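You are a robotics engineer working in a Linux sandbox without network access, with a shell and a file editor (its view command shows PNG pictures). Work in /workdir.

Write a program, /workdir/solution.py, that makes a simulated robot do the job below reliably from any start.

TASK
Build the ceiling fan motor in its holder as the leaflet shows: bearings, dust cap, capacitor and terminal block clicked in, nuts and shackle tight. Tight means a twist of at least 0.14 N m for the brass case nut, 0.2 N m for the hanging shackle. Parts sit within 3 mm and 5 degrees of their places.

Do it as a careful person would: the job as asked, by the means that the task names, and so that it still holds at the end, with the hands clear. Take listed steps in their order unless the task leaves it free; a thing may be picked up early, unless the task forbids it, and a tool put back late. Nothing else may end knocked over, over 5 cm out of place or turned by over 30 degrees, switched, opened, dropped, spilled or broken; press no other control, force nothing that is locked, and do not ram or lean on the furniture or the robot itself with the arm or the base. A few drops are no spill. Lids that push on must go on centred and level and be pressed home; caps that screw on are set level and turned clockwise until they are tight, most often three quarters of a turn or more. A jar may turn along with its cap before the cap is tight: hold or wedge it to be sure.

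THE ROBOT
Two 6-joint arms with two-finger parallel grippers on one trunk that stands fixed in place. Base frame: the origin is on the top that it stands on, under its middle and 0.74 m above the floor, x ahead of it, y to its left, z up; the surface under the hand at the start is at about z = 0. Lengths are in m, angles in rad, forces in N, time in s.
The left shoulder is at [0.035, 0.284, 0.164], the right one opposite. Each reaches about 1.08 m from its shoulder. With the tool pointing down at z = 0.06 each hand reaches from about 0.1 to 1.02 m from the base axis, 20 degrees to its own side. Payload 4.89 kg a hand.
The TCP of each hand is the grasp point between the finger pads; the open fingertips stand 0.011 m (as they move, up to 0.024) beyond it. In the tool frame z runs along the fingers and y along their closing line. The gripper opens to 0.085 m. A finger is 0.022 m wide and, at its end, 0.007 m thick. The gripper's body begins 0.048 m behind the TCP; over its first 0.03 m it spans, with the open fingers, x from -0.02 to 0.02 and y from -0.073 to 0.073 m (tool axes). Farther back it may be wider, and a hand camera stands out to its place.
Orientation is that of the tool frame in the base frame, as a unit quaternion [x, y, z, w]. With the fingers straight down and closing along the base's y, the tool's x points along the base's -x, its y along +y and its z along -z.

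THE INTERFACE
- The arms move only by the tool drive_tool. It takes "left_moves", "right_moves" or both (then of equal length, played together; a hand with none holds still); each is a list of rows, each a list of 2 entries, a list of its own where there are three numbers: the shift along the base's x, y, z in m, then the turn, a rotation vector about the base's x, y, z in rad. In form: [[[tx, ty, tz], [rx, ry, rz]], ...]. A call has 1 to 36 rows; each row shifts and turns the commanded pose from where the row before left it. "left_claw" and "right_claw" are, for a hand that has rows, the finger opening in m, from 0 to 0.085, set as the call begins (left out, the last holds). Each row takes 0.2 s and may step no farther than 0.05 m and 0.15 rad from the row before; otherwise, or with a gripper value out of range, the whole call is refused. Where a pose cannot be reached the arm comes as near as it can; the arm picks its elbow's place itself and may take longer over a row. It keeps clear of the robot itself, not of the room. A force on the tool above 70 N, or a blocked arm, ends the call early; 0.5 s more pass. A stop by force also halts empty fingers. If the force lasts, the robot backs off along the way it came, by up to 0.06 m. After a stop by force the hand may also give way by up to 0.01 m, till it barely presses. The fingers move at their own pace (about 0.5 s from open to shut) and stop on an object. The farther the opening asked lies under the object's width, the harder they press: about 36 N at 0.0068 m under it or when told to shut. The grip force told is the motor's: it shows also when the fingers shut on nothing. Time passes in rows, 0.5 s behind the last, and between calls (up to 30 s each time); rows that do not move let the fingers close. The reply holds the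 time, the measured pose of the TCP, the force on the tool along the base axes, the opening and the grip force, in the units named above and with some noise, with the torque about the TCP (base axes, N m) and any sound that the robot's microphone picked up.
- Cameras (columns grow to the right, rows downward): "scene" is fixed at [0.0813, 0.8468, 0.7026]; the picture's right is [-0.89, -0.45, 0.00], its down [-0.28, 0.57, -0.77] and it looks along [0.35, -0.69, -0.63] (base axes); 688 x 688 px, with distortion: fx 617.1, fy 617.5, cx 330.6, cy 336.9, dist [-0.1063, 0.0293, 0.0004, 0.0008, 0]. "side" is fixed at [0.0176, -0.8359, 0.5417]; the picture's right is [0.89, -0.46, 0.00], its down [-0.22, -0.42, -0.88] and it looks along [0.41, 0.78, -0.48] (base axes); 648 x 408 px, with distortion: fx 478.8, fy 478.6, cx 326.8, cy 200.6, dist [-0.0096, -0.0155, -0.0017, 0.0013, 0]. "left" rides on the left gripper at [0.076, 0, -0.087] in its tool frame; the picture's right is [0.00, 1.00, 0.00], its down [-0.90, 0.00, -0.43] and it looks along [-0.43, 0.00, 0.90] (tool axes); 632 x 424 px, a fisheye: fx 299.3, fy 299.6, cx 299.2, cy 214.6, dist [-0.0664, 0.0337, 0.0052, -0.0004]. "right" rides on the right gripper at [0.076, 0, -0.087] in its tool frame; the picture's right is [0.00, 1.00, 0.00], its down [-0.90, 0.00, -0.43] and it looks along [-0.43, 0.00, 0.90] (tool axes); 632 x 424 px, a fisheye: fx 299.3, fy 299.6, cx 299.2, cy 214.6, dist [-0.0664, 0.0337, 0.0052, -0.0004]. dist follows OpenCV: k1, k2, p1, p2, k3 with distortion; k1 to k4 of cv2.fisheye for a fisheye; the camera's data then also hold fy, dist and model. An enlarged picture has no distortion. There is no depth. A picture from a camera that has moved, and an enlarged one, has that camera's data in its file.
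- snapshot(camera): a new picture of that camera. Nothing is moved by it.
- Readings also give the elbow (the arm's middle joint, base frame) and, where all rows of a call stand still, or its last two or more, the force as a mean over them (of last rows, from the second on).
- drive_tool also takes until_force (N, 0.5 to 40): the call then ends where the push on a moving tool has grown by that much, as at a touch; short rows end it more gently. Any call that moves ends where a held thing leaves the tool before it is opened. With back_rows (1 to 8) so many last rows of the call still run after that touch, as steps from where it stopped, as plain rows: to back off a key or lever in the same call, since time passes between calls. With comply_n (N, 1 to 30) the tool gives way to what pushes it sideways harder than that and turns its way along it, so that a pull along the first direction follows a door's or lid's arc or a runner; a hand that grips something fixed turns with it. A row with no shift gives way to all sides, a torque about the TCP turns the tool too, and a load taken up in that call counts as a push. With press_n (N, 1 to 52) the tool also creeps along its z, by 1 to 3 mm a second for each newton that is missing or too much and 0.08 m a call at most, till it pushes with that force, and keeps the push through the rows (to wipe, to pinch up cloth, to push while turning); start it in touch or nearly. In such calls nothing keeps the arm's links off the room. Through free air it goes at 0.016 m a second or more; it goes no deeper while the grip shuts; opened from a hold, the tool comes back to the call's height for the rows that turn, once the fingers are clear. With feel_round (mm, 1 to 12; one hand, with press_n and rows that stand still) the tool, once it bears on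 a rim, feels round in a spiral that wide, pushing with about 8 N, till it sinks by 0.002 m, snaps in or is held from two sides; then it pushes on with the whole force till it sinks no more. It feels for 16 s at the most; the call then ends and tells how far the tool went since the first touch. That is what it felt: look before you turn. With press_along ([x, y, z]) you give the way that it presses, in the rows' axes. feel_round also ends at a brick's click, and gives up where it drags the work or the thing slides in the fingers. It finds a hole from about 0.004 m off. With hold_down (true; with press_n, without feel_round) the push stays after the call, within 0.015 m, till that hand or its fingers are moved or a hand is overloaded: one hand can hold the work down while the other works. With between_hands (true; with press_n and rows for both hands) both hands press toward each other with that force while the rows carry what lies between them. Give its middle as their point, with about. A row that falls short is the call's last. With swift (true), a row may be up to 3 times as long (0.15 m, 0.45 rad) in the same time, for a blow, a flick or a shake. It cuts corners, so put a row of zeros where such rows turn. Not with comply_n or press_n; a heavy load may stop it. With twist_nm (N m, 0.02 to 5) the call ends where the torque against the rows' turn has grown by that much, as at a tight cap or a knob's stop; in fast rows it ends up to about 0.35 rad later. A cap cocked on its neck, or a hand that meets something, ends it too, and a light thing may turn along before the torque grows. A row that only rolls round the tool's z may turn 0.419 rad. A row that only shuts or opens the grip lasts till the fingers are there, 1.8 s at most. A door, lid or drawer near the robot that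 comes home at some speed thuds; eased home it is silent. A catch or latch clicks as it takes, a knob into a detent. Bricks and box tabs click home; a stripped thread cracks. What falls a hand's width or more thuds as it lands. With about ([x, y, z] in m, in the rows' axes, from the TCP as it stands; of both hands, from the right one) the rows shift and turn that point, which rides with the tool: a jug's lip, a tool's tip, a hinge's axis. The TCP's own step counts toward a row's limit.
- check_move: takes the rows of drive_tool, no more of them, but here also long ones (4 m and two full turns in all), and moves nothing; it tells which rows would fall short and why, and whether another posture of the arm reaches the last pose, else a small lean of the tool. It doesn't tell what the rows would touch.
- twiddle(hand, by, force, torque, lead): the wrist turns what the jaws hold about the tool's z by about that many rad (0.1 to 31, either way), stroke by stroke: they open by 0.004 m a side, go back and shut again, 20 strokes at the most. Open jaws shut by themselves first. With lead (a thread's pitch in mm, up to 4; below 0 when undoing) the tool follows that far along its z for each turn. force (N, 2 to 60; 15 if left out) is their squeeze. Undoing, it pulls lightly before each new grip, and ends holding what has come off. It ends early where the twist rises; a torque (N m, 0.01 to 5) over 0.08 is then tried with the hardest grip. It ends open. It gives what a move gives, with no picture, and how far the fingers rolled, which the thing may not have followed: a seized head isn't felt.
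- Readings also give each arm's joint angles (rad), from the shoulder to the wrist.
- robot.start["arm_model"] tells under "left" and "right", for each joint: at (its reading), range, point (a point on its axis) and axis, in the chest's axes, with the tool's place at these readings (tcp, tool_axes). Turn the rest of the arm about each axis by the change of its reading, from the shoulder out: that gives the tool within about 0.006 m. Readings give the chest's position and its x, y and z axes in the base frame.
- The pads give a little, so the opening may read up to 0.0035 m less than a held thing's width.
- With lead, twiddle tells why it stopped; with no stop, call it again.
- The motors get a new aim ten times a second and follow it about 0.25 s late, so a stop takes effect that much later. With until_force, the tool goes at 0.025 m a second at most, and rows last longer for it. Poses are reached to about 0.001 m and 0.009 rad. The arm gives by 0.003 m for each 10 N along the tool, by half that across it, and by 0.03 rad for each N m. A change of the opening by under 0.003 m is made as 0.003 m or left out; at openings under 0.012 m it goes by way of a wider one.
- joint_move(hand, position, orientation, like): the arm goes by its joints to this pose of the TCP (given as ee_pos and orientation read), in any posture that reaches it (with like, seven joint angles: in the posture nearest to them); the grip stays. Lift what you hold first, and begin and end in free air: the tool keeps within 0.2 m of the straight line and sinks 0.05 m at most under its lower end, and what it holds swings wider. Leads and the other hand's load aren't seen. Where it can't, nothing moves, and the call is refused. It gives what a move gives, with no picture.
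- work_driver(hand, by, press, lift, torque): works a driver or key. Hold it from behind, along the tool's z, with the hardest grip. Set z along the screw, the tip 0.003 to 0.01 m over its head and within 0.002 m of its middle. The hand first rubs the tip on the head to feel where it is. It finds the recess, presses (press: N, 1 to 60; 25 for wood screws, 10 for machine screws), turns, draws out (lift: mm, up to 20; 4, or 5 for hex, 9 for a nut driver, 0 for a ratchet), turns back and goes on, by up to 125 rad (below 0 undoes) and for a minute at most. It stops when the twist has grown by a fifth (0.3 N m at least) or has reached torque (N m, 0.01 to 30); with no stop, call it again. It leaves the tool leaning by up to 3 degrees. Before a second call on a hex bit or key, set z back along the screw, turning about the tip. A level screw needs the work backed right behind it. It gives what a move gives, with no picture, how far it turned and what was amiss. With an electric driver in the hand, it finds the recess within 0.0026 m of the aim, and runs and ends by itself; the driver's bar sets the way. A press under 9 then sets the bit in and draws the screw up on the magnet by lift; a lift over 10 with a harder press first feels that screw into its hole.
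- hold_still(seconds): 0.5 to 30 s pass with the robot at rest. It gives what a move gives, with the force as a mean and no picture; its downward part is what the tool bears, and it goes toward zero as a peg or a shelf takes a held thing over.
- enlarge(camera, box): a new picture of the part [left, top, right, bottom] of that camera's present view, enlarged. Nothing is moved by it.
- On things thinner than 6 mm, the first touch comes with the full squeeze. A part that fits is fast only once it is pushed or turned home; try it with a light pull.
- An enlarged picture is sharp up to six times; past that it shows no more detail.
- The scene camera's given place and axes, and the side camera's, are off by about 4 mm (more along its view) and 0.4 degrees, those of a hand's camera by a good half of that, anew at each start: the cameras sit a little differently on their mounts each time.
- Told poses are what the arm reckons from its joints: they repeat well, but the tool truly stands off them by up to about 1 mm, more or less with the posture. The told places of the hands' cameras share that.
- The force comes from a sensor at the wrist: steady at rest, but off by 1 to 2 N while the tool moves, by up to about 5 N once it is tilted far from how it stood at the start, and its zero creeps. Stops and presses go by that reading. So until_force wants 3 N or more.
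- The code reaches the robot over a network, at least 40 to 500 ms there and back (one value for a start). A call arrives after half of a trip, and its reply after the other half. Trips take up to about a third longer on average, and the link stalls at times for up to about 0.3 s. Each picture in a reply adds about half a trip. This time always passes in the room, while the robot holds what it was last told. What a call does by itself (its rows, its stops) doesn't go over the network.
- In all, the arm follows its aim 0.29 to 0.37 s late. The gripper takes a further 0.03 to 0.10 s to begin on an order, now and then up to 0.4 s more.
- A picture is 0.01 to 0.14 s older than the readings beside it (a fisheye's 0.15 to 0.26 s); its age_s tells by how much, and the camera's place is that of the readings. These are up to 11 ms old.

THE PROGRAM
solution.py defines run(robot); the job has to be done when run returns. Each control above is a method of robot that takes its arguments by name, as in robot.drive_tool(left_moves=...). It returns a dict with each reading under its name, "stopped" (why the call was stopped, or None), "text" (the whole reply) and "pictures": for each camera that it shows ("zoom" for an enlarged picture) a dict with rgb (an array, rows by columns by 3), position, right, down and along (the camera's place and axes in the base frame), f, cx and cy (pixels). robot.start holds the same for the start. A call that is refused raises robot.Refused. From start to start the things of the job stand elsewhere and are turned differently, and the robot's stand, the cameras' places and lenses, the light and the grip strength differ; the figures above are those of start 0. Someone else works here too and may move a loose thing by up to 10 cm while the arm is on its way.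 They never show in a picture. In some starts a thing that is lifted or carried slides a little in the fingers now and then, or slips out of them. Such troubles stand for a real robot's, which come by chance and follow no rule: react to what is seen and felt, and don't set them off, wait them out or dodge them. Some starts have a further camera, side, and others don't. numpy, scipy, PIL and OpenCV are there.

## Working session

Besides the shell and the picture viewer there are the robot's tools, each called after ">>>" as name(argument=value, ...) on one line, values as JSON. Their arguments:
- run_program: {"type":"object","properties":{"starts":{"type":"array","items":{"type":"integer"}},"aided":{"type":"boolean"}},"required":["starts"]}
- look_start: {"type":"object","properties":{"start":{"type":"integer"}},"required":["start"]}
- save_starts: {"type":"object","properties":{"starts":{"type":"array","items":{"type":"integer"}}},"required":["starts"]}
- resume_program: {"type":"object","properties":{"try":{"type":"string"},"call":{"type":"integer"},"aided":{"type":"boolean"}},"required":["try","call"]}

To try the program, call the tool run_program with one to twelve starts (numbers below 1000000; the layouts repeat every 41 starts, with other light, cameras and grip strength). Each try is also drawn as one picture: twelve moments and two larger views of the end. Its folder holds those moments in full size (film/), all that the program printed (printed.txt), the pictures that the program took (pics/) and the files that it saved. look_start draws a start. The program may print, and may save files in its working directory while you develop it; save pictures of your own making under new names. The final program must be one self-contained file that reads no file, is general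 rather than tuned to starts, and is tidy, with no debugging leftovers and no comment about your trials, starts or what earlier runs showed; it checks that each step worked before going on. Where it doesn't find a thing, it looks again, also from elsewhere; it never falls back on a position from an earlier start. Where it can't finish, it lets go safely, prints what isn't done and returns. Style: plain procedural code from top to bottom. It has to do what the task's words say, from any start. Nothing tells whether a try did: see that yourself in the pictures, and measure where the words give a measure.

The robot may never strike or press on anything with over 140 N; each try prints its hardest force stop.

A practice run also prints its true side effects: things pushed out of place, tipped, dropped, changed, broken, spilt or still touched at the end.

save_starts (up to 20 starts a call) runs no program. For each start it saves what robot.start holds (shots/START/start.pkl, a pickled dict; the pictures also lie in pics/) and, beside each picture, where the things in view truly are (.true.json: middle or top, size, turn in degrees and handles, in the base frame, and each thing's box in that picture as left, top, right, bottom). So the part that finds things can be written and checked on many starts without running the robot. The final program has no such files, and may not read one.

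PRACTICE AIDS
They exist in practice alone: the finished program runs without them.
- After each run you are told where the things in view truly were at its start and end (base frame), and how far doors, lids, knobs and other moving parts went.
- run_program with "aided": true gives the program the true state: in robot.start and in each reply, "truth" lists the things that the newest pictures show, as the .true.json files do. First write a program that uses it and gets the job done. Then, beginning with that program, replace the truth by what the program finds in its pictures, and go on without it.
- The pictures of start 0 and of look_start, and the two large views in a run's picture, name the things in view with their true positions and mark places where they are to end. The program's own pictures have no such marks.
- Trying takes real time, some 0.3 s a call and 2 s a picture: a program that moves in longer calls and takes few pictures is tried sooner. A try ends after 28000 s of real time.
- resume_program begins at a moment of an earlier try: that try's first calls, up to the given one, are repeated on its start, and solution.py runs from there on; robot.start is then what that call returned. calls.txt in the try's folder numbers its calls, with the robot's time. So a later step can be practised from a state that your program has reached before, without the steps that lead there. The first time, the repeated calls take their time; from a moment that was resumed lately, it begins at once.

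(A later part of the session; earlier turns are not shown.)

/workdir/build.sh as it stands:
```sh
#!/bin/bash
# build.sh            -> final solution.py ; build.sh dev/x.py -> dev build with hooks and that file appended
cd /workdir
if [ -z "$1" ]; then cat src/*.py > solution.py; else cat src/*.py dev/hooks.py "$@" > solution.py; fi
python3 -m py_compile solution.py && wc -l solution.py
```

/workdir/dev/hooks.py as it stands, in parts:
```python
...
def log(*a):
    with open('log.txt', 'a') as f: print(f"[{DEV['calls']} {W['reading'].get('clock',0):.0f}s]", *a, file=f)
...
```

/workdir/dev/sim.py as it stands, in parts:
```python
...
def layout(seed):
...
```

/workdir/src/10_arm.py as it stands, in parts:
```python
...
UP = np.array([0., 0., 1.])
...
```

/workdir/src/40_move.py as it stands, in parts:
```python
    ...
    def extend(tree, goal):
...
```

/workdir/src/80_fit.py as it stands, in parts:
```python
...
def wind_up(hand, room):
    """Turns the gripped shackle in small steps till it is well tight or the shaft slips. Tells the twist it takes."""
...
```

View /workdir/dev/m.png

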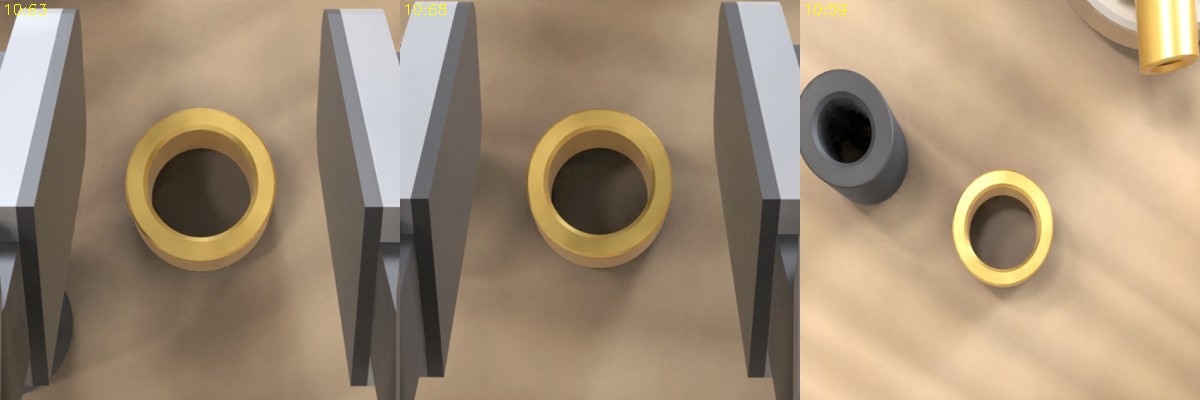

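```bash
cd /workdir && cat dev/sim.py | head -120
```

```text
"""Kinematic simulation of the whole program with perfect perception, on random layouts."""
exec(open('/workdir/dev/lib.py').read())
import traceback
DEV=dict(n=0); OUT=[]; S={}
def log(*a):
    if a[0]=='TROUBLE':
        OUT.append(f"!{S['part']}:{a[1]}")
        pickle.dump(dict(W={k:v for k,v in W.items() if k not in('shapes','robot')},S=S),open(f"/tmp/stuck_{S['seed']}_{len(OUT)}.pkl",'wb'))
    if a[0]=='move': OUT.append(f"mv({a[1]})")
    if a[0]=='plan': S['hands']+=a[1][0][0]
    if a[0]=='press pose' and a[3]<0.9: OUT.append(f"press {S['part']} {a[1:]}")
    if os.environ.get('V'): print(*a)
def checkpoint(n): pass
_route=route
def route(hand,A,B,boxes,around,load=None):
    t=time.time(); r=_route(hand,A,B,boxes,around,load); S['route']=max(S.get('route',0),time.time()-t)
    if r is None: S['fail']=(hand,A,B,boxes,around,load)
    return r
def reading():
    r=dict(text='',stopped=None)
    for h in HANDS:
        T=S[h]; q=joints_for(h,T)
        if q is None: OUT.append(f"UNREACH {S['part']} {mm(T[:3,3])}"); q=S[h+'q']
        S[h+'q']=q
        r.update({h+'_ee_pos':T[:3,3].copy(),h+'_orientation':Rotation.from_matrix(T[:3,:3]).as_quat(),h+'_joint angles':np.insert(q,2,0),h+'_width':S[h+'w'],h+'_grasp_force':30,h+'_ft_force':[0,0,0],h+'_torque':[0,0,0.22*(S['rolled']>8)]})
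    return r
def call(name,**a):
    for h in HANDS:
        if h+'_claw' in a: S[h+'w']=max(a[h+'_claw'],S['solid']*(h==S.get('worker')))
        for t,r in a.get(h+'_moves',()):
            roll_=norm(np.cross(r,S[h][:3,2]))<0.01
            if norm(np.array(t))>0.05 or norm(np.array(r))>(0.419 if roll_ else 0.15): OUT.append(f"ROW {S['part']} {np.round(t,3)} {np.round(r,2)}")
            S[h]=shifted(turned(S[h],np.array(r,float)),np.array(t,float)); S['rows']+=1
            if 'twist_nm' in a: S['rolled']+=norm(np.array(r))
            if joints_for(h,S[h]) is None: OUT.append(f"unreach {S['part']} {mm(S[h][:3,3])}"); break
    W['reading']=reading(); return W['reading']
def photo(hand,p,size): return dict(eye=moved(S[hand],CAMERA_AT),hand=hand)
def measure_bench(*a): pass
def find(wanted,pics,things): return [dict(S['things'][0],score=.8)] if wanted==['case'] else []
def measure_mount(h,pics): OUT.extend([f'cal{len(pics)}']*(len(pics)<6)); return S['things'][0]['T']
def add_found(wanted,pics): OUT.extend([f'survey{len(pics)}']*(len(pics)<8)); W['things']+=[dict(t) for t in S['things'][2:]]
def inspect(t): close_ups(t,form_of(t)['size']+0.016); return True
def measure(t,pics,rises=0): return .8
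def look_again(*a): pass
def look_in_hand(*a): pass
def holding(h): pass
def gripping(*a): return True
def shut_on(h,k,w): S.update(solid=w,worker=h,rolled=0); set_fingers(h,0); S['solid']=w*(k in THREADS)
def lower(hand,T,force=5,step=0.002):
    z=0.004*(force<4.5); glide(hand,shifted(T,z*UP),step); return z
def slide_on(hand,kind,target,yaw):
    z=FITS[kind][4]; glide(hand,carrying(hand,seat(kind,target,z,yaw)),0.004); return z-0.01
_make_fast=make_fast
def make_fast(h,t): _make_fast(h,t); S['solid']=0
def layout(seed):
    rng=np.random.default_rng(seed); base=pickle.load(open(f'/workdir/dev/found{seed%13}.pkl','rb'))
    if seed<13: th=base
    else:
        c=np.array([rng.choice([.315,.365]),rng.choice([.03,-.02,-.07,-.12]),0]); d=c-base[0]['T'][:3,3]
        th=[dict(t,T=shifted(t['T'],d)) for t in base if t['kind'] in('case','holder','tray','washer','cover','stand','stator')]
        th.sort(key=lambda t:{'case':0,'holder':1}.get(t['kind'],2)); W['case']=th[0]
        for t in base:
            k=t['kind']
            if k in [x['kind'] for x in th] and k!='nut' or k not in GRIPS: continue
            way={'nut':ON_SIDE,'capacitor':ON_SIDE,'shackle':ON_SIDE}.get(k,UPRIGHT)
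            if k in('spacer','sleeve') and rng.random()<.35: way=ON_SIDE
            if k in('nut','shackle','capacitor') and rng.random()<.1: way=UPRIGHT if k!='nut' or rng.random()<.5 else ON_HEAD
            while 1:
                p=np.array([rng.uniform(.09,.65),c[1]+rng.uniform(-.5,.42),0]); n=dict(kind=k,T=resting(k,rot(rng.uniform(0,6.3)*UP)@rot(way),p),score=.8)
                if SH[k]['size']<.04 and p[1]>c[1] and rng.random()<.7: continue
                cl=cloud_of(n)[:,:2]; r=SH[k]['size']
                if not within_reach(k,p+(r,0,0)) or not within_reach(k,p+(r,r,0)) or not within_reach(k,p+(r,-r,0)) or min(norm(p[:2]-b) for b in((.06,.42),(.06,-.42),(0,0)))<.11+r: continue
                if all(cKDTree(cloud_of(o)[:,:2]).query(cl)[0].min()>.004 and overlap(n,o)<.05 and norm((middle_of(o)-p)[:2])>.7*form_of(o)['size'] for o in th): break
            th.append(n)
    for t in th:
        if t['kind'] in GRIPS: t['loose']=True
    tr=[t for t in th if t['kind']=='tray'][0]; ws=[t for t in th if t['kind']=='washer']; tr['T']=tr['T']@frame((np.mean([moved(inverse(tr['T']),middle_of(w))[0] for w in ws])-.0032,0,0))
    st=[t for t in th if t['kind']=='stator'][0]
    if not any(t['kind']=='stand' for t in th): st['T'][2,3]=.0043; th.append(dict(kind='stand',T=frame(st['T'][:3,3]*(1,1,0))))
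    return th
def simulate(seed):
    OUT.clear(); t0=time.time(); th=layout(seed)
    S.clear(); S.update(seed=seed,things=th,rows=0,rolled=0,solid=0,part='survey',hands='',leftw=.085,rightw=.085,left=frame((.525,.2,.33),downward(np.pi)),right=frame((.528,-.19,.29),downward(np.pi)))
    W.clear(); W.update(shapes=SH,things=[],held={},aim={h:S[h] for h in HANDS},pictured={},misread={h:[np.zeros(3)] for h in HANDS},offset={h:np.zeros(3) for h in HANDS},parked={h:None for h in HANDS},last_seen=np.zeros(3),heard=False,misses=[],surroundings=np.array([[2.,0,0]]),wall=1.,reading=reading())
    slow=0
    try:
        persist(2,survey)
        for i,k in enumerate(PARTS):
            S['part']=k; t1=time.time()
            try: persist(3,fit_part,k)
            except (Lost,Trouble) as e:
                OUT.append(f'GAVEUP {k}'); W['held'].clear(); S['solid']=0
                c=[t for t in known(k) if t.get('loose')]; t=min(c,key=lambda t:t.get('chosen',0)) if c else dict(kind=k)
                if not c: W['things'].append(t)
                t.update(T=seat(k,target_for(k),FITS[k][5]),loose=False)
            slow=max(slow,time.time()-t1)
        S['part']='end'; persist(2,withdraw)
    except (Lost,Trouble) as e: OUT.append(f'FATAL {e}')
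    except Exception: OUT.append(traceback.format_exc())
    out=[o for i,o in enumerate(OUT) if i==0 or o!=OUT[i-1] and not(o.startswith('unreach') and OUT[i-1].startswith('unreach'))]
    mv=[o[3:6] for o in out if o.startswith('mv')]
    print(seed,mm(th[0]['T'][:2,3]),f"{time.time()-t0:.0f}s/{slow:.0f}",S['hands'],'mv:'+','.join(mv),' | '.join(o for o in out if not o.startswith('mv'))[:int(os.environ.get('N',500))],flush=True)
if __name__=='__main__':
    for a in sys.argv[1:]:
        a=list(map(int,a.split('-')))
        for s in range(a[0],a[-1]+1): simulate(s)
```

```bash
cd /workdir && python3 - <<'EOF'
s=open('dev/sim.py').read()
s=s.replace("def layout(seed):","_wind_up=wind_up\ndef wind_up(h,room): _wind_up(h,min(room,2.4)); OUT.extend([f'room{room:.1f}']*(room<2.6)); return .3\ndef layout(seed):")
s=s.replace("wall=1.,","wall=.64,layers={},taken=0,")
open('dev/sim.py','w').write(s)
EOF
(timeout 560 python3 dev/sim.py 0-6 > /tmp/a.txt 2>&1 & timeout 560 python3 dev/sim.py 7-13 > /tmp/b.txt 2>&1; wait); cat /tmp/a.txt /tmp/b.txt
```

```text
0 [365.0, 29.3] 21s/4 rlrrlrrrrrrrrlrlrlr mv:red,nut,ter,sha 
1 [366.2, -24.1] 25s/4 rlrrlrrrrrrrrrrlrlr mv:red,spa,nut,sha 
2 [368.5, -19.2] 23s/4 rlrrlrrrlrrrrlrlrrr mv:nut,sha 
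3 [367.4, -19.9] 23s/4 rlrrlrrrrrrrlrlrlr mv:nut,sha !nut:the fingers have no room at the nut | !nut:the fingers have no room at the nut | GAVEUP nut
4 [313.8, -71.2] 24s/5 rlrrlrrrrrrrrlrlrlr mv:nut,cap,sha 
5 [364.8, -119.5] 23s/4 rlrrlrrrrrrrrlrlrrr mv:nut,sha 
6 [315.2, -119.0] 25s/4 llrrrrrrrlrrrlrrrrr mv:nut,cap,sha 
7 [363.2, -19.3] 23s/4 rllrlrrrrrrrrlrlrrr mv:spa,nut,sha 
8 [361.3, -119.0] 26s/3 rlrrrrrrlrrrrlrlllr mv:nut,sle,cap,sha 
9 [311.4, 32.5] 25s/4 rlrrlrrrrrrrrlrlllr mv:red,spa,nut,cap,sha 
10 [314.3, -21.6] 27s/5 rlrrlrrrrrlrrlrlrrr mv:spa,nut,cap,sha 
11 [367.5, -15.6] 25s/4 rlrrlrrrrrrrrlrlrlr mv:nut,blu,cap,sha 
12 [368.0, -18.0] 29s/4 rlrrlrrrlrllrlrlrlr mv:red,nut,cap,sha 
13 [365.0, -120.0] 21s/3 rlrrrrrrrlrrlrrrrll mv:nut,cap,sha 
```

```bash
cd /workdir && ./build.sh dev/go.py && rm -rf dev/src_047 && cp -r src dev/src_047
```

```text
2488 solution.py
```

>>> run_program(starts=[1,2,4,6,7,9,11,12,13,14,18,19], aided=true)

```text
start 1: the program ran to its end; ended at 2574 s after 1067 calls; force stops 0; side effects: none; picture: runs/047_start1/film.png
truly, at the start (base frame, m): bright rotor ring middle [0.311, 0.355, 0.01], turned 80.0 degrees; rewound stator middle [0.46, -0.209, 0.082], turned -96.0 degrees; brass spacer middle [0.339, -0.334, 0.01], turned 85.0 degrees; small copper-brown cover middle [0.417, 0.178, 0.019], turned -93.0 degrees; case washer middle [0.427, -0.308, 0.021], turned -89.0 degrees; case washer middle [0.428, -0.354, 0.021], turned -89.0 degrees; case washer middle [0.428, -0.4, 0.021], turned -89.0 degrees; blue carrier plate middle [0.138, -0.017, 0.014], turned 60.0 degrees; black rubber sleeve middle [0.556, -0.421, 0.014], turned 17.0 degrees; copper-brown canopy middle [0.252, 0.205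, 0.034], turned 52.0 degrees; red-sealed bearing middle [0.28, -0.309, 0.005], turned 6.0 degrees; brass case nut middle [0.552, -0.324, 0.01], turned -178.0 degrees; brass case nut middle [0.379, -0.471, 0.01], turned -30.0 degrees; brass case nut middle [0.229, -0.309, 0.01], turned 137.0 degrees; blue-sealed bearing middle [0.168, -0.118, 0.006], turned -73.0 degrees; steel dust cap middle [0.487, -0.489, 0.006], turned -68.0 degrees
truly, at the end (base frame, m): bright rotor ring middle [0.365, -0.02, 0.044], turned -25.0 degrees; rewound stator middle [0.365, -0.021, 0.099], turned 136.0 degrees; brass spacer middle [0.365, -0.021, 0.067], turned 74.0 degrees; small copper-brown cover middle [0.365, -0.021, 0.063], turned 29.0 degrees; case washer middle [0.33, 0.044, 0.05], turned 112.0 degrees; case washer middle [0.327, -0.082, 0.05], turned 67.0 degrees; case washer middle [0.438, -0.022, 0.05], turned -9.0 degrees; blue carrier plate middle [0.364, -0.021, 0.108], turned -45.0 degrees; black rubber sleeve middle [0.364, -0.021, 0.135], turned 122.0 degrees; copper-brown canopy middle [0.365, -0.021, 0.128], turned 16.0 degrees; red-sealed bearing middle [0.365, -0.02, 0.026], turned -155.0 degrees; brass case nut middle [0.329, 0.044, 0.065], turned 118.0 degrees; brass case nut middle [0.327, -0.083, 0.065], turned -55.0 degrees; brass case nut middle [0.438, -0.021, 0.065], turned -120.0 degrees; blue-sealed bearing middle [0.365, -0.021, 0.08], turned 31.0 degrees; steel dust cap middle [0.364, -0.021, 0.083], turned 76.0 degrees

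start 2: the program ran to its end; ended at 2494 s after 933 calls; force stops 0; side effects: none; picture: runs/047_start2/film.png
truly, at the start (base frame, m): bright rotor ring middle [0.592, 0.391, 0.01], turned 19.0 degrees; rewound stator middle [0.395, -0.197, 0.082], turned -91.0 degrees; brass spacer middle [0.151, -0.223, 0.01], turned -53.0 degrees; small copper-brown cover middle [0.401, 0.198, 0.019], turned -103.0 degrees; case washer middle [0.435, -0.295, 0.021], turned -90.0 degrees; case washer middle [0.435, -0.341, 0.021], turned -90.0 degrees; case washer middle [0.435, -0.387, 0.021], turned -90.0 degrees; blue carrier plate middle [0.444, 0.365, 0.014], turned -161.0 degrees; black rubber sleeve middle [0.567, -0.337, 0.014], turned -31.0 degrees; copper-brown canopy middle [0.15, 0.023, 0.034], turned -16.0 degrees; red-sealed bearing middle [0.484, 0.022, 0.005], turned -47.0 degrees; brass case nut middle [0.112, -0.17, 0.01], turned -14.0 degrees; brass case nut middle [0.244, -0.052, 0.01], turned 119.0 degrees; brass case nut middle [0.313, -0.272, 0.01], turned -32.0 degrees; blue-sealed bearing middle [0.157, -0.143, 0.006], turned 17.0 degrees; steel dust cap middle [0.118, -0.25, 0.006], turned -179.0 degrees
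truly, at the end (base frame, m): bright rotor ring middle [0.366, -0.019, 0.044], turned -70.0 degrees; rewound stator middle [0.366, -0.019, 0.099], turned -121.0 degrees; brass spacer middle [0.366, -0.019, 0.067], turned -35.0 degrees; small copper-brown cover middle [0.366, -0.019, 0.063], turned 149.0 degrees; case washer middle [0.439, -0.02, 0.05], turned 178.0 degrees; case washer middle [0.329, -0.081, 0.05], turned 59.0 degrees; case washer middle [0.33, 0.045, 0.05], turned 110.0 degrees; blue carrier plate middle [0.365, -0.019, 0.108], turned -5.0 degrees; black rubber sleeve middle [0.365, -0.019, 0.135], turned -59.0 degrees; copper-brown canopy middle [0.366, -0.02, 0.128], turned -139.0 degrees; red-sealed bearing middle [0.365, -0.019, 0.026], turned -24.0 degrees; brass case nut middle [0.438, -0.02, 0.065], turned 42.0 degrees; brass case nut middle [0.33, 0.045, 0.065], turned 122.0 degrees; brass case nut middle [0.328, -0.082, 0.065], turned -154.0 degrees; blue-sealed bearing middle [0.366, -0.019, 0.08], turned -156.0 degrees; steel dust cap middle [0.366, -0.019, 0.082], turned 114.0 degrees

start 4: the program ran to its end; ended at 2145 s after 911 calls; force stops 0; side effects: none; picture: runs/047_start4/film.png
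truly, at the start (base frame, m): bright rotor ring middle [0.533, 0.332, 0.01], turned 109.0 degrees; rewound stator middle [0.407, -0.244, 0.082], turned -78.0 degrees; brass spacer middle [0.213, -0.484, 0.007], turned 25.0 degrees; small copper-brown cover middle [0.383, 0.138, 0.019], turned -89.0 degrees; case washer middle [0.375, -0.347, 0.021], turned -91.0 degrees; case washer middle [0.374, -0.393, 0.021], turned -91.0 degrees; case washer middle [0.374, -0.439, 0.021], turned -91.0 degrees; blue carrier plate middle [0.245, 0.229, 0.014], turned 88.0 degrees; black rubber sleeve middle [0.213, -0.353, 0.014], turned 167.0 degrees; copper-brown canopy middle [0.143, 0.087, 0.034], turned -116.0 degrees; red-sealed bearing middle [0.437, -0.076, 0.005], turned 63.0 degrees; brass case nut middle [0.404, -0.508, 0.01], turned -173.0 degrees; brass case nut middle [0.284, -0.264, 0.01], turned 165.0 degrees; brass case nut middle [0.487, -0.438, 0.01], turned -125.0 degrees; blue-sealed bearing middle [0.265, -0.379, 0.006], turned 54.0 degrees; steel dust cap middle [0.184, -0.077, 0.006], turned -179.0 degrees
truly, at the end (base frame, m): bright rotor ring middle [0.315, -0.069, 0.044], turned -26.0 degrees; rewound stator middle [0.315, -0.069, 0.099], turned -58.0 degrees; small copper-brown cover middle [0.315, -0.069, 0.063], turned 29.0 degrees; case washer middle [0.389, -0.07, 0.05], turned -170.0 degrees; case washer middle [0.278, -0.132, 0.05], turned 67.0 degrees; case washer middle [0.28, -0.005, 0.05], turned -53.0 degrees; blue carrier plate middle [0.316, -0.069, 0.108], turned -152.0 degrees; black rubber sleeve middle [0.316, -0.069, 0.135], turned 52.0 degrees; copper-brown canopy middle [0.315, -0.07, 0.128], turned 48.0 degrees; red-sealed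 bearing middle [0.315, -0.069, 0.026], turned 85.0 degrees; brass case nut middle [0.28, -0.005, 0.065], turned 163.0 degrees; brass case nut middle [0.278, -0.132, 0.065], turned 110.0 degrees; brass case nut middle [0.388, -0.07, 0.065], turned -62.0 degrees; blue-sealed bearing middle [0.315, -0.069, 0.08], turned 53.0 degrees; steel dust cap middle [0.315, -0.069, 0.083], turned 0.0 degrees; white can capacitor middle [0.294, -0.081, 0.118], turned -163.0 degrees

start 6: the program ran to its end; ended at 213 s after 81 calls; force stops 0; side effects: none; picture: runs/047_start6/film.png
truly, at the start (base frame, m): bright rotor ring middle [0.444, 0.241, 0.01], turned -177.0 degrees; rewound stator middle [0.402, -0.279, 0.082], turned -83.0 degrees; brass spacer middle [0.356, -0.584, 0.007], turned 108.0 degrees; small copper-brown cover middle [0.39, 0.08, 0.019], turned -90.0 degrees; case washer middle [0.35, -0.423, 0.021], turned -93.0 degrees; case washer middle [0.348, -0.469, 0.021], turned -93.0 degrees; case washer middle [0.345, -0.515, 0.021], turned -93.0 degrees; blue carrier plate middle [0.281, 0.263, 0.014], turned -82.0 degrees; black rubber sleeve middle [0.207, -0.388, 0.014], turned 153.0 degrees; copper-brown canopy middle [0.142, 0.07, 0.034], turned 79.0 degrees; red-sealed bearing middle [0.226, -0.244, 0.005], turned -8.0 degrees; brass case nut middle [0.198, -0.161, 0.01], turned -8.0 degrees; brass case nut middle [0.322, -0.342, 0.01], turned -58.0 degrees; brass case nut middle [0.279, -0.359, 0.01], turned -87.0 degrees; blue-sealed bearing middle [0.104, -0.026, 0.006], turned -45.0 degrees; steel dust cap middle [0.12, -0.239, 0.006], turned 129.0 degrees
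truly, at the end (base frame, m): bright rotor ring middle [0.444, 0.241, 0.01], turned -177.0 degrees; rewound stator middle [0.402, -0.279, 0.082], turned -83.0 degrees; brass spacer middle [0.356, -0.584, 0.007], turned 108.0 degrees; small copper-brown cover middle [0.39, 0.08, 0.019], turned -90.0 degrees; case washer middle [0.35, -0.423, 0.021], turned -93.0 degrees; case washer middle [0.348, -0.469, 0.021], turned -93.0 degrees; case washer middle [0.345, -0.515, 0.021], turned -93.0 degrees; blue carrier plate middle [0.281, 0.263, 0.014], turned -82.0 degrees; black rubber sleeve middle [0.207, -0.388, 0.014], turned 153.0 degrees; copper-brown canopy middle [0.142, 0.07, 0.034], turned 79.0 degrees; red-sealed bearing middle [0.465, -0.366, 0.005], turned -146.0 degrees; brass case nut middle [0.198, -0.161, 0.01], turned -8.0 degrees; brass case nut middle [0.322, -0.342, 0.01], turned -58.0 degrees; brass case nut middle [0.279, -0.359, 0.01], turned -87.0 degrees; blue-sealed bearing middle [0.104, -0.026, 0.006], turned -45.0 degrees; steel dust cap middle [0.12, -0.239, 0.006], turned 129.0 degrees

start 7: the program ran to its end; ended at 2288 s after 1005 calls; force stops 0; side effects: none; picture: runs/047_start7/film.png
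truly, at the start (base frame, m): bright rotor ring middle [0.538, 0.366, 0.01], turned 84.0 degrees; rewound stator middle [0.16, -0.062, 0.078], turned -77.0 degrees; brass spacer middle [0.172, -0.169, 0.011], turned -8.0 degrees; small copper-brown cover middle [0.44, 0.18, 0.019], turned -90.0 degrees; case washer middle [0.432, -0.308, 0.021], turned -87.0 degrees; case washer middle [0.435, -0.354, 0.021], turned -87.0 degrees; case washer middle [0.437, -0.399, 0.021], turned -87.0 degrees; blue carrier plate middle [0.392, 0.349, 0.014], turned 169.0 degrees; black rubber sleeve middle [0.529, -0.297, 0.014], turned -132.0 degrees; copper-brown canopy middle [0.176, 0.073, 0.034], turned 29.0 degrees; red-sealed bearing middle [0.197, -0.159, 0.005], turned -54.0 degrees; brass case nut middle [0.374, -0.422, 0.022], turned 169.0 degrees; brass case nut middle [0.362, -0.166, 0.01], turned -65.0 degrees; brass case nut middle [0.584, -0.35, 0.014], turned -154.0 degrees; blue-sealed bearing middle [0.619, -0.333, 0.006], turned 14.0 degrees; steel dust cap middle [0.151, -0.294, 0.006], turned -19.0 degrees
truly, at the end (base frame, m): bright rotor ring middle [0.365, -0.019, 0.044], turned 141.0 degrees; rewound stator middle [0.365, -0.019, 0.099], turned 173.0 degrees; brass spacer middle [0.365, -0.019, 0.067], turned -112.0 degrees; small copper-brown cover middle [0.365, -0.019, 0.063], turned 29.0 degrees; case washer middle [0.438, -0.021, 0.05], turned -7.0 degrees; case washer middle [0.328, -0.081, 0.05], turned 50.0 degrees; case washer middle [0.33, 0.045, 0.05], turned 111.0 degrees; blue carrier plate middle [0.365, -0.019, 0.108], turned -16.0 degrees; black rubber sleeve middle [0.365, -0.02, 0.135], turned 0.0 degrees; copper-brown canopy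 middle [0.365, -0.02, 0.128], turned 0.0 degrees; red-sealed bearing middle [0.365, -0.019, 0.026], turned -1.0 degrees; brass case nut middle [0.327, -0.082, 0.065], turned 124.0 degrees; brass case nut middle [0.438, -0.02, 0.065], turned -11.0 degrees; brass case nut middle [0.329, 0.045, 0.065], turned -32.0 degrees; blue-sealed bearing middle [0.365, -0.019, 0.08], turned 129.0 degrees; steel dust cap middle [0.365, -0.019, 0.082], turned 4.0 degrees

start 9: the program ran to its end; ended at 2545 s after 1027 calls; force stops 0; side effects: none; picture: runs/047_start9/film.png
truly, at the start (base frame, m): bright rotor ring middle [0.551, 0.431, 0.01], turned 164.0 degrees; rewound stator middle [0.408, -0.129, 0.082], turned -88.0 degrees; brass spacer middle [0.419, -0.044, 0.007], turned -78.0 degrees; small copper-brown cover middle [0.39, 0.23, 0.019], turned -90.0 degrees; case washer middle [0.388, -0.246, 0.021], turned -90.0 degrees; case washer middle [0.388, -0.292, 0.021], turned -90.0 degrees; case washer middle [0.388, -0.338, 0.021], turned -90.0 degrees; blue carrier plate middle [0.341, 0.406, 0.014], turned -100.0 degrees; black rubber sleeve middle [0.296, -0.25, 0.009], turned 99.0 degrees; copper-brown canopy middle [0.23, 0.273, 0.034], turned 92.0 degrees; red-sealed bearing middle [0.11, -0.001, 0.005], turned 149.0 degrees; brass case nut middle [0.561, -0.244, 0.01], turned 34.0 degrees; brass case nut middle [0.415, -0.403, 0.01], turned 92.0 degrees; brass case nut middle [0.216, -0.371, 0.01], turned 55.0 degrees; blue-sealed bearing middle [0.515, -0.271, 0.006], turned 136.0 degrees; steel dust cap middle [0.103, -0.072, 0.006], turned -28.0 degrees
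truly, at the end (base frame, m): bright rotor ring middle [0.438, -0.07, 0.044], turned 170.0 degrees; rewound stator middle [0.454, -0.058, 0.096], turned 51.0 degrees; brass spacer middle [0.445, -0.065, 0.065], turned -161.0 degrees; small copper-brown cover middle [0.443, -0.066, 0.062], turned -75.0 degrees; case washer middle [0.507, -0.054, 0.026], turned -162.0 degrees; case washer middle [0.421, -0.137, 0.069], turned 75.0 degrees; case washer middle [0.39, -0.015, 0.053], turned 142.0 degrees; blue carrier plate middle [0.457, -0.056, 0.104], turned -114.0 degrees; black rubber sleeve middle [0.466, -0.05, 0.129], turned -142.0 degrees; copper-brown canopy middle [0.464, -0.052, 0.123], turned 35.0 degrees; red-sealed bearing middle [0.432, -0.073, 0.027], turned -11.0 degrees; brass case nut middle [0.394, -0.013, 0.068], turned -31.0 degrees; brass case nut middle [0.511, -0.051, 0.041], turned 11.0 degrees; brass case nut middle [0.425, -0.134, 0.084], turned -25.0 degrees; blue-sealed bearing middle [0.448, -0.062, 0.077], turned 80.0 degrees; steel dust cap middle [0.449, -0.062, 0.079], turned 85.0 degrees

start 11: the program ran to its end; ended at 2302 s after 895 calls; force stops 0; side effects: none; picture: runs/047_start11/film.png
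truly, at the start (base frame, m): bright rotor ring middle [0.502, 0.369, 0.01], turned -1.0 degrees; rewound stator middle [0.447, -0.206, 0.082], turned -81.0 degrees; brass spacer middle [0.313, -0.344, 0.007], turned 33.0 degrees; small copper-brown cover middle [0.43, 0.182, 0.019], turned -90.0 degrees; case washer middle [0.439, -0.32, 0.021], turned -89.0 degrees; case washer middle [0.44, -0.366, 0.021], turned -89.0 degrees; case washer middle [0.441, -0.412, 0.021], turned -89.0 degrees; blue carrier plate middle [0.219, 0.334, 0.014], turned 26.0 degrees; black rubber sleeve middle [0.251, -0.451, 0.014], turned -119.0 degrees; copper-brown canopy middle [0.275, 0.152, 0.034], turned -89.0 degrees; red-sealed bearing middle [0.485, -0.023, 0.005], turned 33.0 degrees; brass case nut middle [0.356, -0.336, 0.01], turned -174.0 degrees; brass case nut middle [0.354, -0.393, 0.01], turned 160.0 degrees; brass case nut middle [0.556, -0.383, 0.01], turned -109.0 degrees; blue-sealed bearing middle [0.483, -0.081, 0.006], turned 180.0 degrees; steel dust cap middle [0.186, -0.081, 0.006], turned 43.0 degrees
truly, at the end (base frame, m): bright rotor ring middle [0.365, -0.02, 0.044], turned -83.0 degrees; rewound stator middle [0.365, -0.02, 0.099], turned -6.0 degrees; brass spacer middle [0.365, -0.02, 0.067], turned 65.0 degrees; small copper-brown cover middle [0.365, -0.02, 0.063], turned 29.0 degrees; case washer middle [0.327, -0.082, 0.05], turned 66.0 degrees; case washer middle [0.33, 0.044, 0.05], turned -59.0 degrees; case washer middle [0.438, -0.021, 0.05], turned -8.0 degrees; blue carrier plate middle [0.365, -0.02, 0.108], turned -59.0 degrees; black rubber sleeve middle [0.366, -0.021, 0.135], turned -76.0 degrees; copper-brown canopy middle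 [0.366, -0.021, 0.129], turned -2.0 degrees; red-sealed bearing middle [0.365, -0.02, 0.026], turned 38.0 degrees; brass case nut middle [0.438, -0.021, 0.065], turned 108.0 degrees; brass case nut middle [0.33, 0.044, 0.065], turned 84.0 degrees; brass case nut middle [0.327, -0.082, 0.065], turned -13.0 degrees; blue-sealed bearing middle [0.365, -0.02, 0.08], turned -40.0 degrees; steel dust cap middle [0.365, -0.02, 0.082], turned 112.0 degrees

start 12: the program ran to its end; ended at 2197 s after 933 calls; force stops 0; side effects: none; picture: runs/047_start12/film.png
truly, at the start (base frame, m): bright rotor ring middle [0.615, 0.302, 0.01], turned 158.0 degrees; rewound stator middle [0.463, -0.197, 0.082], turned -89.0 degrees; brass spacer middle [0.452, -0.465, 0.007], turned -14.0 degrees; small copper-brown cover middle [0.425, 0.207, 0.019], turned -81.0 degrees; case washer middle [0.438, -0.309, 0.021], turned -90.0 degrees; case washer middle [0.438, -0.355, 0.021], turned -90.0 degrees; case washer middle [0.438, -0.401, 0.021], turned -90.0 degrees; blue carrier plate middle [0.324, 0.384, 0.014], turned 93.0 degrees; black rubber sleeve middle [0.288, -0.371, 0.014], turned 154.0 degrees; copper-brown canopy middle [0.141, 0.116, 0.034], turned 39.0 degrees; red-sealed bearing middle [0.096, -0.297, 0.005], turned -27.0 degrees; brass case nut middle [0.279, -0.235, 0.01], turned 47.0 degrees; brass case nut middle [0.34, -0.177, 0.01], turned -65.0 degrees; brass case nut middle [0.37, -0.342, 0.022], turned -171.0 degrees; blue-sealed bearing middle [0.168, -0.09, 0.006], turned 180.0 degrees; steel dust cap middle [0.6, -0.333, 0.006], turned 88.0 degrees
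truly, at the end (base frame, m): bright rotor ring middle [0.365, -0.019, 0.044], turned -151.0 degrees; rewound stator middle [0.365, -0.019, 0.099], turned -24.0 degrees; brass spacer middle [0.365, -0.019, 0.067], turned -76.0 degrees; small copper-brown cover middle [0.365, -0.019, 0.063], turned 29.0 degrees; case washer middle [0.438, -0.02, 0.05], turned -10.0 degrees; case washer middle [0.327, -0.082, 0.05], turned -121.0 degrees; case washer middle [0.329, 0.045, 0.05], turned -53.0 degrees; blue carrier plate middle [0.364, -0.019, 0.108], turned 0.0 degrees; black rubber sleeve middle [0.365, -0.02, 0.135], turned -102.0 degrees; copper-brown canopy middle [0.365, -0.02, 0.128], turned -155.0 degrees; brass case nut middle [0.327, -0.082, 0.065], turned -61.0 degrees; brass case nut middle [0.437, -0.021, 0.065], turned 88.0 degrees; brass case nut middle [0.329, 0.044, 0.065], turned 92.0 degrees; blue-sealed bearing middle [0.365, -0.019, 0.08], turned -125.0 degrees; steel dust cap middle [0.365, -0.019, 0.082], turned -146.0 degrees; white can capacitor middle [0.389, -0.019, 0.118], turned -26.0 degrees

start 13: the program ran to its end; ended at 2307 s after 995 calls; force stops 0; side effects: none; picture: runs/047_start13/film.png
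truly, at the start (base frame, m): bright rotor ring middle [0.628, 0.313, 0.01], turned 29.0 degrees; rewound stator middle [0.466, -0.194, 0.082], turned -88.0 degrees; brass spacer middle [0.512, -0.281, 0.012], turned 123.0 degrees; small copper-brown cover middle [0.412, 0.185, 0.019], turned -81.0 degrees; case washer middle [0.438, -0.309, 0.021], turned -90.0 degrees; case washer middle [0.438, -0.355, 0.021], turned -90.0 degrees; case washer middle [0.438, -0.401, 0.021], turned -90.0 degrees; blue carrier plate middle [0.191, 0.273, 0.014], turned -100.0 degrees; black rubber sleeve middle [0.276, -0.278, 0.014], turned 55.0 degrees; copper-brown canopy middle [0.161, 0.028, 0.034], turned 74.0 degrees; red-sealed bearing middle [0.228, -0.313, 0.005], turned -8.0 degrees; brass case nut middle [0.295, -0.193, 0.01], turned 128.0 degrees; brass case nut middle [0.322, -0.353, 0.01], turned -21.0 degrees; brass case nut middle [0.362, -0.453, 0.01], turned 38.0 degrees; blue-sealed bearing middle [0.48, -0.098, 0.006], turned 8.0 degrees; steel dust cap middle [0.575, -0.338, 0.006], turned 131.0 degrees
truly, at the end (base frame, m): bright rotor ring middle [0.365, -0.019, 0.044], turned 67.0 degrees; rewound stator middle [0.365, -0.02, 0.099], turned -117.0 degrees; brass spacer middle [0.365, -0.019, 0.067], turned 173.0 degrees; small copper-brown cover middle [0.365, -0.02, 0.063], turned 29.0 degrees; case washer middle [0.438, -0.02, 0.05], turned -177.0 degrees; case washer middle [0.33, 0.045, 0.05], turned -55.0 degrees; case washer middle [0.328, -0.082, 0.05], turned -113.0 degrees; blue carrier plate middle [0.365, -0.02, 0.108], turned 155.0 degrees; black rubber sleeve middle [0.365, -0.02, 0.135], turned -169.0 degrees; copper-brown canopy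 middle [0.364, -0.02, 0.128], turned 27.0 degrees; red-sealed bearing middle [0.365, -0.019, 0.026], turned 179.0 degrees; brass case nut middle [0.327, -0.082, 0.065], turned -63.0 degrees; brass case nut middle [0.329, 0.045, 0.065], turned 155.0 degrees; brass case nut middle [0.438, -0.02, 0.065], turned -129.0 degrees; blue-sealed bearing middle [0.365, -0.02, 0.08], turned 99.0 degrees; steel dust cap middle [0.365, -0.02, 0.082], turned 19.0 degrees

start 14: the program ran to its end; ended at 2328 s after 977 calls; force stops 0; side effects: none; picture: runs/047_start14/film.png
truly, at the start (base frame, m): bright rotor ring middle [0.472, 0.394, 0.01], turned -172.0 degrees; rewound stator middle [0.454, -0.186, 0.082], turned -77.0 degrees; brass spacer middle [0.125, -0.267, 0.007], turned 121.0 degrees; small copper-brown cover middle [0.382, 0.178, 0.019], turned -91.0 degrees; case washer middle [0.448, -0.346, 0.021], turned -98.0 degrees; case washer middle [0.442, -0.391, 0.021], turned -98.0 degrees; case washer middle [0.435, -0.437, 0.021], turned -98.0 degrees; blue carrier plate middle [0.177, 0.267, 0.014], turned -96.0 degrees; black rubber sleeve middle [0.334, -0.188, 0.014], turned -153.0 degrees; copper-brown canopy middle [0.208, 0.054, 0.034], turned 6.0 degrees; red-sealed bearing middle [0.135, -0.219, 0.005], turned 59.0 degrees; brass case nut middle [0.259, -0.324, 0.01], turned -12.0 degrees; brass case nut middle [0.588, -0.355, 0.01], turned 105.0 degrees; brass case nut middle [0.165, -0.102, 0.01], turned 150.0 degrees; blue-sealed bearing middle [0.187, -0.078, 0.006], turned -93.0 degrees; steel dust cap middle [0.583, -0.387, 0.006], turned -44.0 degrees
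truly, at the end (base frame, m): bright rotor ring middle [0.365, -0.02, 0.044], turned 46.0 degrees; rewound stator middle [0.365, -0.02, 0.099], turned -149.0 degrees; brass spacer middle [0.365, -0.02, 0.067], turned -24.0 degrees; small copper-brown cover middle [0.365, -0.02, 0.063], turned -92.0 degrees; case washer middle [0.327, -0.082, 0.05], turned -111.0 degrees; case washer middle [0.33, 0.044, 0.05], turned -61.0 degrees; case washer middle [0.438, -0.021, 0.05], turned 178.0 degrees; blue carrier plate middle [0.365, -0.02, 0.108], turned 60.0 degrees; black rubber sleeve middle [0.365, -0.02, 0.135], turned -178.0 degrees; copper-brown canopy middle [0.365, -0.021, 0.128], turned -65.0 degrees; red-sealed bearing middle [0.365, -0.02, 0.026], turned 73.0 degrees; brass case nut middle [0.327, -0.083, 0.065], turned -2.0 degrees; brass case nut middle [0.33, 0.044, 0.065], turned -42.0 degrees; brass case nut middle [0.438, -0.022, 0.065], turned 1.0 degrees; blue-sealed bearing middle [0.365, -0.02, 0.08], turned 96.0 degrees; steel dust cap middle [0.365, -0.02, 0.083], turned 158.0 degrees

start 18: the program ran to its end; ended at 2454 s after 932 calls; force stops 0; side effects: none; picture: runs/047_start18/film.png
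truly, at the start (base frame, m): bright rotor ring middle [0.492, 0.343, 0.01], turned -6.0 degrees; rewound stator middle [0.649, -0.345, 0.078], turned 107.0 degrees; brass spacer middle [0.378, -0.392, 0.019], turned -71.0 degrees; small copper-brown cover middle [0.425, 0.173, 0.019], turned -90.0 degrees; case washer middle [0.431, -0.295, 0.021], turned -92.0 degrees; case washer middle [0.429, -0.341, 0.021], turned -92.0 degrees; case washer middle [0.428, -0.387, 0.021], turned -92.0 degrees; blue carrier plate middle [0.263, 0.275, 0.014], turned 43.0 degrees; black rubber sleeve middle [0.371, -0.349, 0.026], turned -167.0 degrees; copper-brown canopy middle [0.161, 0.102, 0.034], turned 61.0 degrees; red-sealed bearing middle [0.299, -0.279, 0.005], turned 16.0 degrees; brass case nut middle [0.476, -0.022, 0.01], turned 136.0 degrees; brass case nut middle [0.322, -0.345, 0.01], turned -29.0 degrees; brass case nut middle [0.233, -0.422, 0.01], turned 115.0 degrees; blue-sealed bearing middle [0.238, -0.055, 0.006], turned -41.0 degrees; steel dust cap middle [0.377, -0.479, 0.006], turned -94.0 degrees
truly, at the end (base frame, m): bright rotor ring middle [0.366, -0.018, 0.044], turned -77.0 degrees; rewound stator middle [0.366, -0.018, 0.099], turned 23.0 degrees; brass spacer middle [0.366, -0.018, 0.067], turned -100.0 degrees; small copper-brown cover middle [0.366, -0.018, 0.063], turned 29.0 degrees; case washer middle [0.439, -0.019, 0.05], turned -4.0 degrees; case washer middle [0.33, 0.045, 0.05], turned -111.0 degrees; case washer middle [0.328, -0.081, 0.05], turned -84.0 degrees; blue carrier plate middle [0.366, -0.018, 0.108], turned -166.0 degrees; black rubber sleeve middle [0.366, -0.018, 0.135], turned 106.0 degrees; copper-brown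 canopy middle [0.366, -0.019, 0.128], turned -97.0 degrees; red-sealed bearing middle [0.365, -0.018, 0.026], turned 152.0 degrees; brass case nut middle [0.328, -0.081, 0.065], turned -7.0 degrees; brass case nut middle [0.33, 0.045, 0.065], turned -156.0 degrees; brass case nut middle [0.438, -0.019, 0.065], turned 17.0 degrees; blue-sealed bearing middle [0.366, -0.018, 0.08], turned 156.0 degrees; steel dust cap middle [0.366, -0.018, 0.082], turned 78.0 degrees

start 19: the program ran to its end; ended at 2135 s after 946 calls; force stops 0; side effects: none; picture: runs/047_start19/film.png
truly, at the start (base frame, m): bright rotor ring middle [0.548, 0.396, 0.01], turned 109.0 degrees; rewound stator middle [0.428, -0.203, 0.082], turned -95.0 degrees; brass spacer middle [0.419, -0.297, 0.019], turned 117.0 degrees; small copper-brown cover middle [0.427, 0.201, 0.019], turned -80.0 degrees; case washer middle [0.454, -0.316, 0.021], turned -90.0 degrees; case washer middle [0.454, -0.362, 0.021], turned -90.0 degrees; case washer middle [0.454, -0.408, 0.021], turned -90.0 degrees; blue carrier plate middle [0.2, 0.303, 0.014], turned 157.0 degrees; black rubber sleeve middle [0.231, -0.344, 0.014], turned 102.0 degrees; copper-brown canopy middle [0.191, 0.179, 0.034], turned -2.0 degrees; red-sealed bearing middle [0.313, -0.303, 0.005], turned 138.0 degrees; brass case nut middle [0.245, -0.403, 0.01], turned 69.0 degrees; brass case nut middle [0.262, -0.211, 0.01], turned 137.0 degrees; brass case nut middle [0.347, -0.359, 0.01], turned 118.0 degrees; blue-sealed bearing middle [0.325, -0.217, 0.006], turned 0.0 degrees; steel dust cap middle [0.206, -0.107, 0.006], turned -44.0 degrees
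truly, at the end (base frame, m): bright rotor ring middle [0.365, -0.02, 0.044], turned -33.0 degrees; rewound stator middle [0.365, -0.02, 0.099], turned -32.0 degrees; brass spacer middle [0.365, -0.02, 0.067], turned -106.0 degrees; small copper-brown cover middle [0.365, -0.02, 0.063], turned -92.0 degrees; case washer middle [0.327, -0.082, 0.05], turned 59.0 degrees; case washer middle [0.33, 0.045, 0.05], turned -62.0 degrees; case washer middle [0.438, -0.022, 0.05], turned 171.0 degrees; blue carrier plate middle [0.365, -0.02, 0.108], turned -49.0 degrees; black rubber sleeve middle [0.365, -0.02, 0.135], turned -52.0 degrees; copper-brown canopy middle [0.365, -0.02, 0.128], turned -41.0 degrees; red-sealed bearing middle [0.365, -0.02, 0.026], turned -38.0 degrees; brass case nut middle [0.33, 0.044, 0.065], turned 148.0 degrees; brass case nut middle [0.327, -0.082, 0.065], turned 26.0 degrees; brass case nut middle [0.438, -0.021, 0.065], turned 33.0 degrees; blue-sealed bearing middle [0.365, -0.02, 0.08], turned 179.0 degrees; steel dust cap middle [0.365, -0.02, 0.083], turned -97.0 degrees
```

```bash
cd /workdir; cat > dev/sum.sh <<'EOF'
#!/bin/bash
for d in $(ls -d /workdir/runs/$1_start* | sort -V); do echo "== $(basename $d) $(grep checkpoint $d/log.txt | tail -1 | sed 's/== checkpoint//') $(grep -h 'unfitted\|survey lacks' $d/log.txt | sed 's/.*s\] //' | tr '\n' ' ') pops $(grep -c 'pop' $d/log.txt) thuds $(grep -c thud $d/log.txt)"; grep -h "TROUBLE\|GAVE UP\|BUG\|FATAL" $d/log.txt | sed 's/TROUBLE //; s/the //g; s/ [0-9]*s\]/]/; s/hand stopped on its way: stopped in row [0-9]* ([a-z]* hand)//' | cut -c1-60 | awk '{printf "%s; ", $0}' | cut -c1-700; echo; done
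EOF
chmod +x dev/sum.sh; dev/sum.sh 047
```

```text
== 047_start1 [1065 2563s]  shackle real 2865s cpu 112s survey lacks [] unfitted []  pops 0 thuds 0
[747] right hand stopped on its way: None; [826] capacitor does not click in; 

== 047_start2 [931 2482s]  shackle real 2659s cpu 107s survey lacks [] unfitted []  pops 0 thuds 0
[141] fingers missed spacer; [656] dust cap does not sit in its place; [725] left hand stopped on its way: None; [773] capacitor does not sit in its place; 

== 047_start4 [909 2135s]  shackle real 2435s cpu 98s survey lacks [] unfitted []  pops 0 thuds 0

== 047_start6 [81 213s]  recovered real 254s cpu 29s survey lacks [] unfitted ['red bearing', 'rotor ring', 'stator', 'spacer', 'cover', 'washer', 'washer', 'washer', 'nut', 'nut', 'nut', 'blue bearing', 'dust cap', 'carrier plate', 'terminal block', 'capacitor', 'sleeve', 'canopy', 'shackle']  pops 0 thuds 0
[77] red bearing has been moved; [81] no clear way for right hand; [81] no clear way for right hand; [81] no clear way for right hand; [81] no clear way for right hand; [81] GAVE UP red bearing no clear way for right hand; [81] no clear way for right hand; [81] no clear way for right hand; [81] no clear way for right hand; [81] no clear way for right hand; [81] no clear way for right hand; [81] GAVE UP rotor ring no clear way for right hand; [81] no clear way for right hand; [81] no clear way for right hand; [81] no clear way for right hand; [81] no clear way for right hand; [81] no clear way for right hand; [81] GAVE UP stator no clear way for right hand; [81] no clear way for right hand; [

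== 047_start7 [1003 2278s]  shackle real 2543s cpu 108s survey lacks [] unfitted []  pops 0 thuds 0
[319] nut has been moved; 

== 047_start9 [1025 2536s]  recovered real 2598s cpu 126s survey lacks [] unfitted ['shackle']  pops 1 thuds 0
[445] right : held thing left tool; commanded pose is now me; [460] nut has been moved; [703] blue bearing has left fingers; [939] shackle has left fingers; [978] shackle does not go in; [991] shaft cannot be made out; [1017] shaft cannot be made out; [1025] shaft cannot be made out; [1025] GAVE UP shackle shaft cannot be made out; 

== 047_start11 [895 2302s]  recovered real 2390s cpu 145s survey lacks [] unfitted ['shackle']  pops 0 thuds 0
[893] something lies in way; [895] no clear way for right hand; [895] no clear way for right hand; [895] no clear way for right hand; [895] no clear way for right hand; [895] GAVE UP shackle no clear way for right hand; [895] no clear way for right hand; [895] no clear way for right hand; [895] FATAL Traceback (most recent call last):; 

== 047_start12 [931 2186s]  shackle real 2412s cpu 105s survey lacks [] unfitted []  pops 0 thuds 0
[302] right : held thing left tool; commanded pose is now me; 

== 047_start13 [993 2296s]  shackle real 2514s cpu 100s survey lacks [] unfitted []  pops 0 thuds 1
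[287] right : held thing left tool; commanded pose is now me; [545] right : held thing left tool; commanded pose is now me; [558] right : held thing left tool; commanded pose is now me; [731] dust cap does not sit in its place; 

== 047_start14 [975 2317s]  shackle real 2551s cpu 105s survey lacks [] unfitted []  pops 0 thuds 0
[431] nut has left fingers; 

== 047_start18 [930 2442s]  shackle real 2561s cpu 95s survey lacks [] unfitted []  pops 0 thuds 1
[593] blue bearing has left fingers; [706] right : held thing left tool; commanded pose is now me; 

== 047_start19 [944 2125s]  shackle real 2405s cpu 98s survey lacks [] unfitted []  pops 0 thuds 0
[679] carrier plate has been moved; 
```

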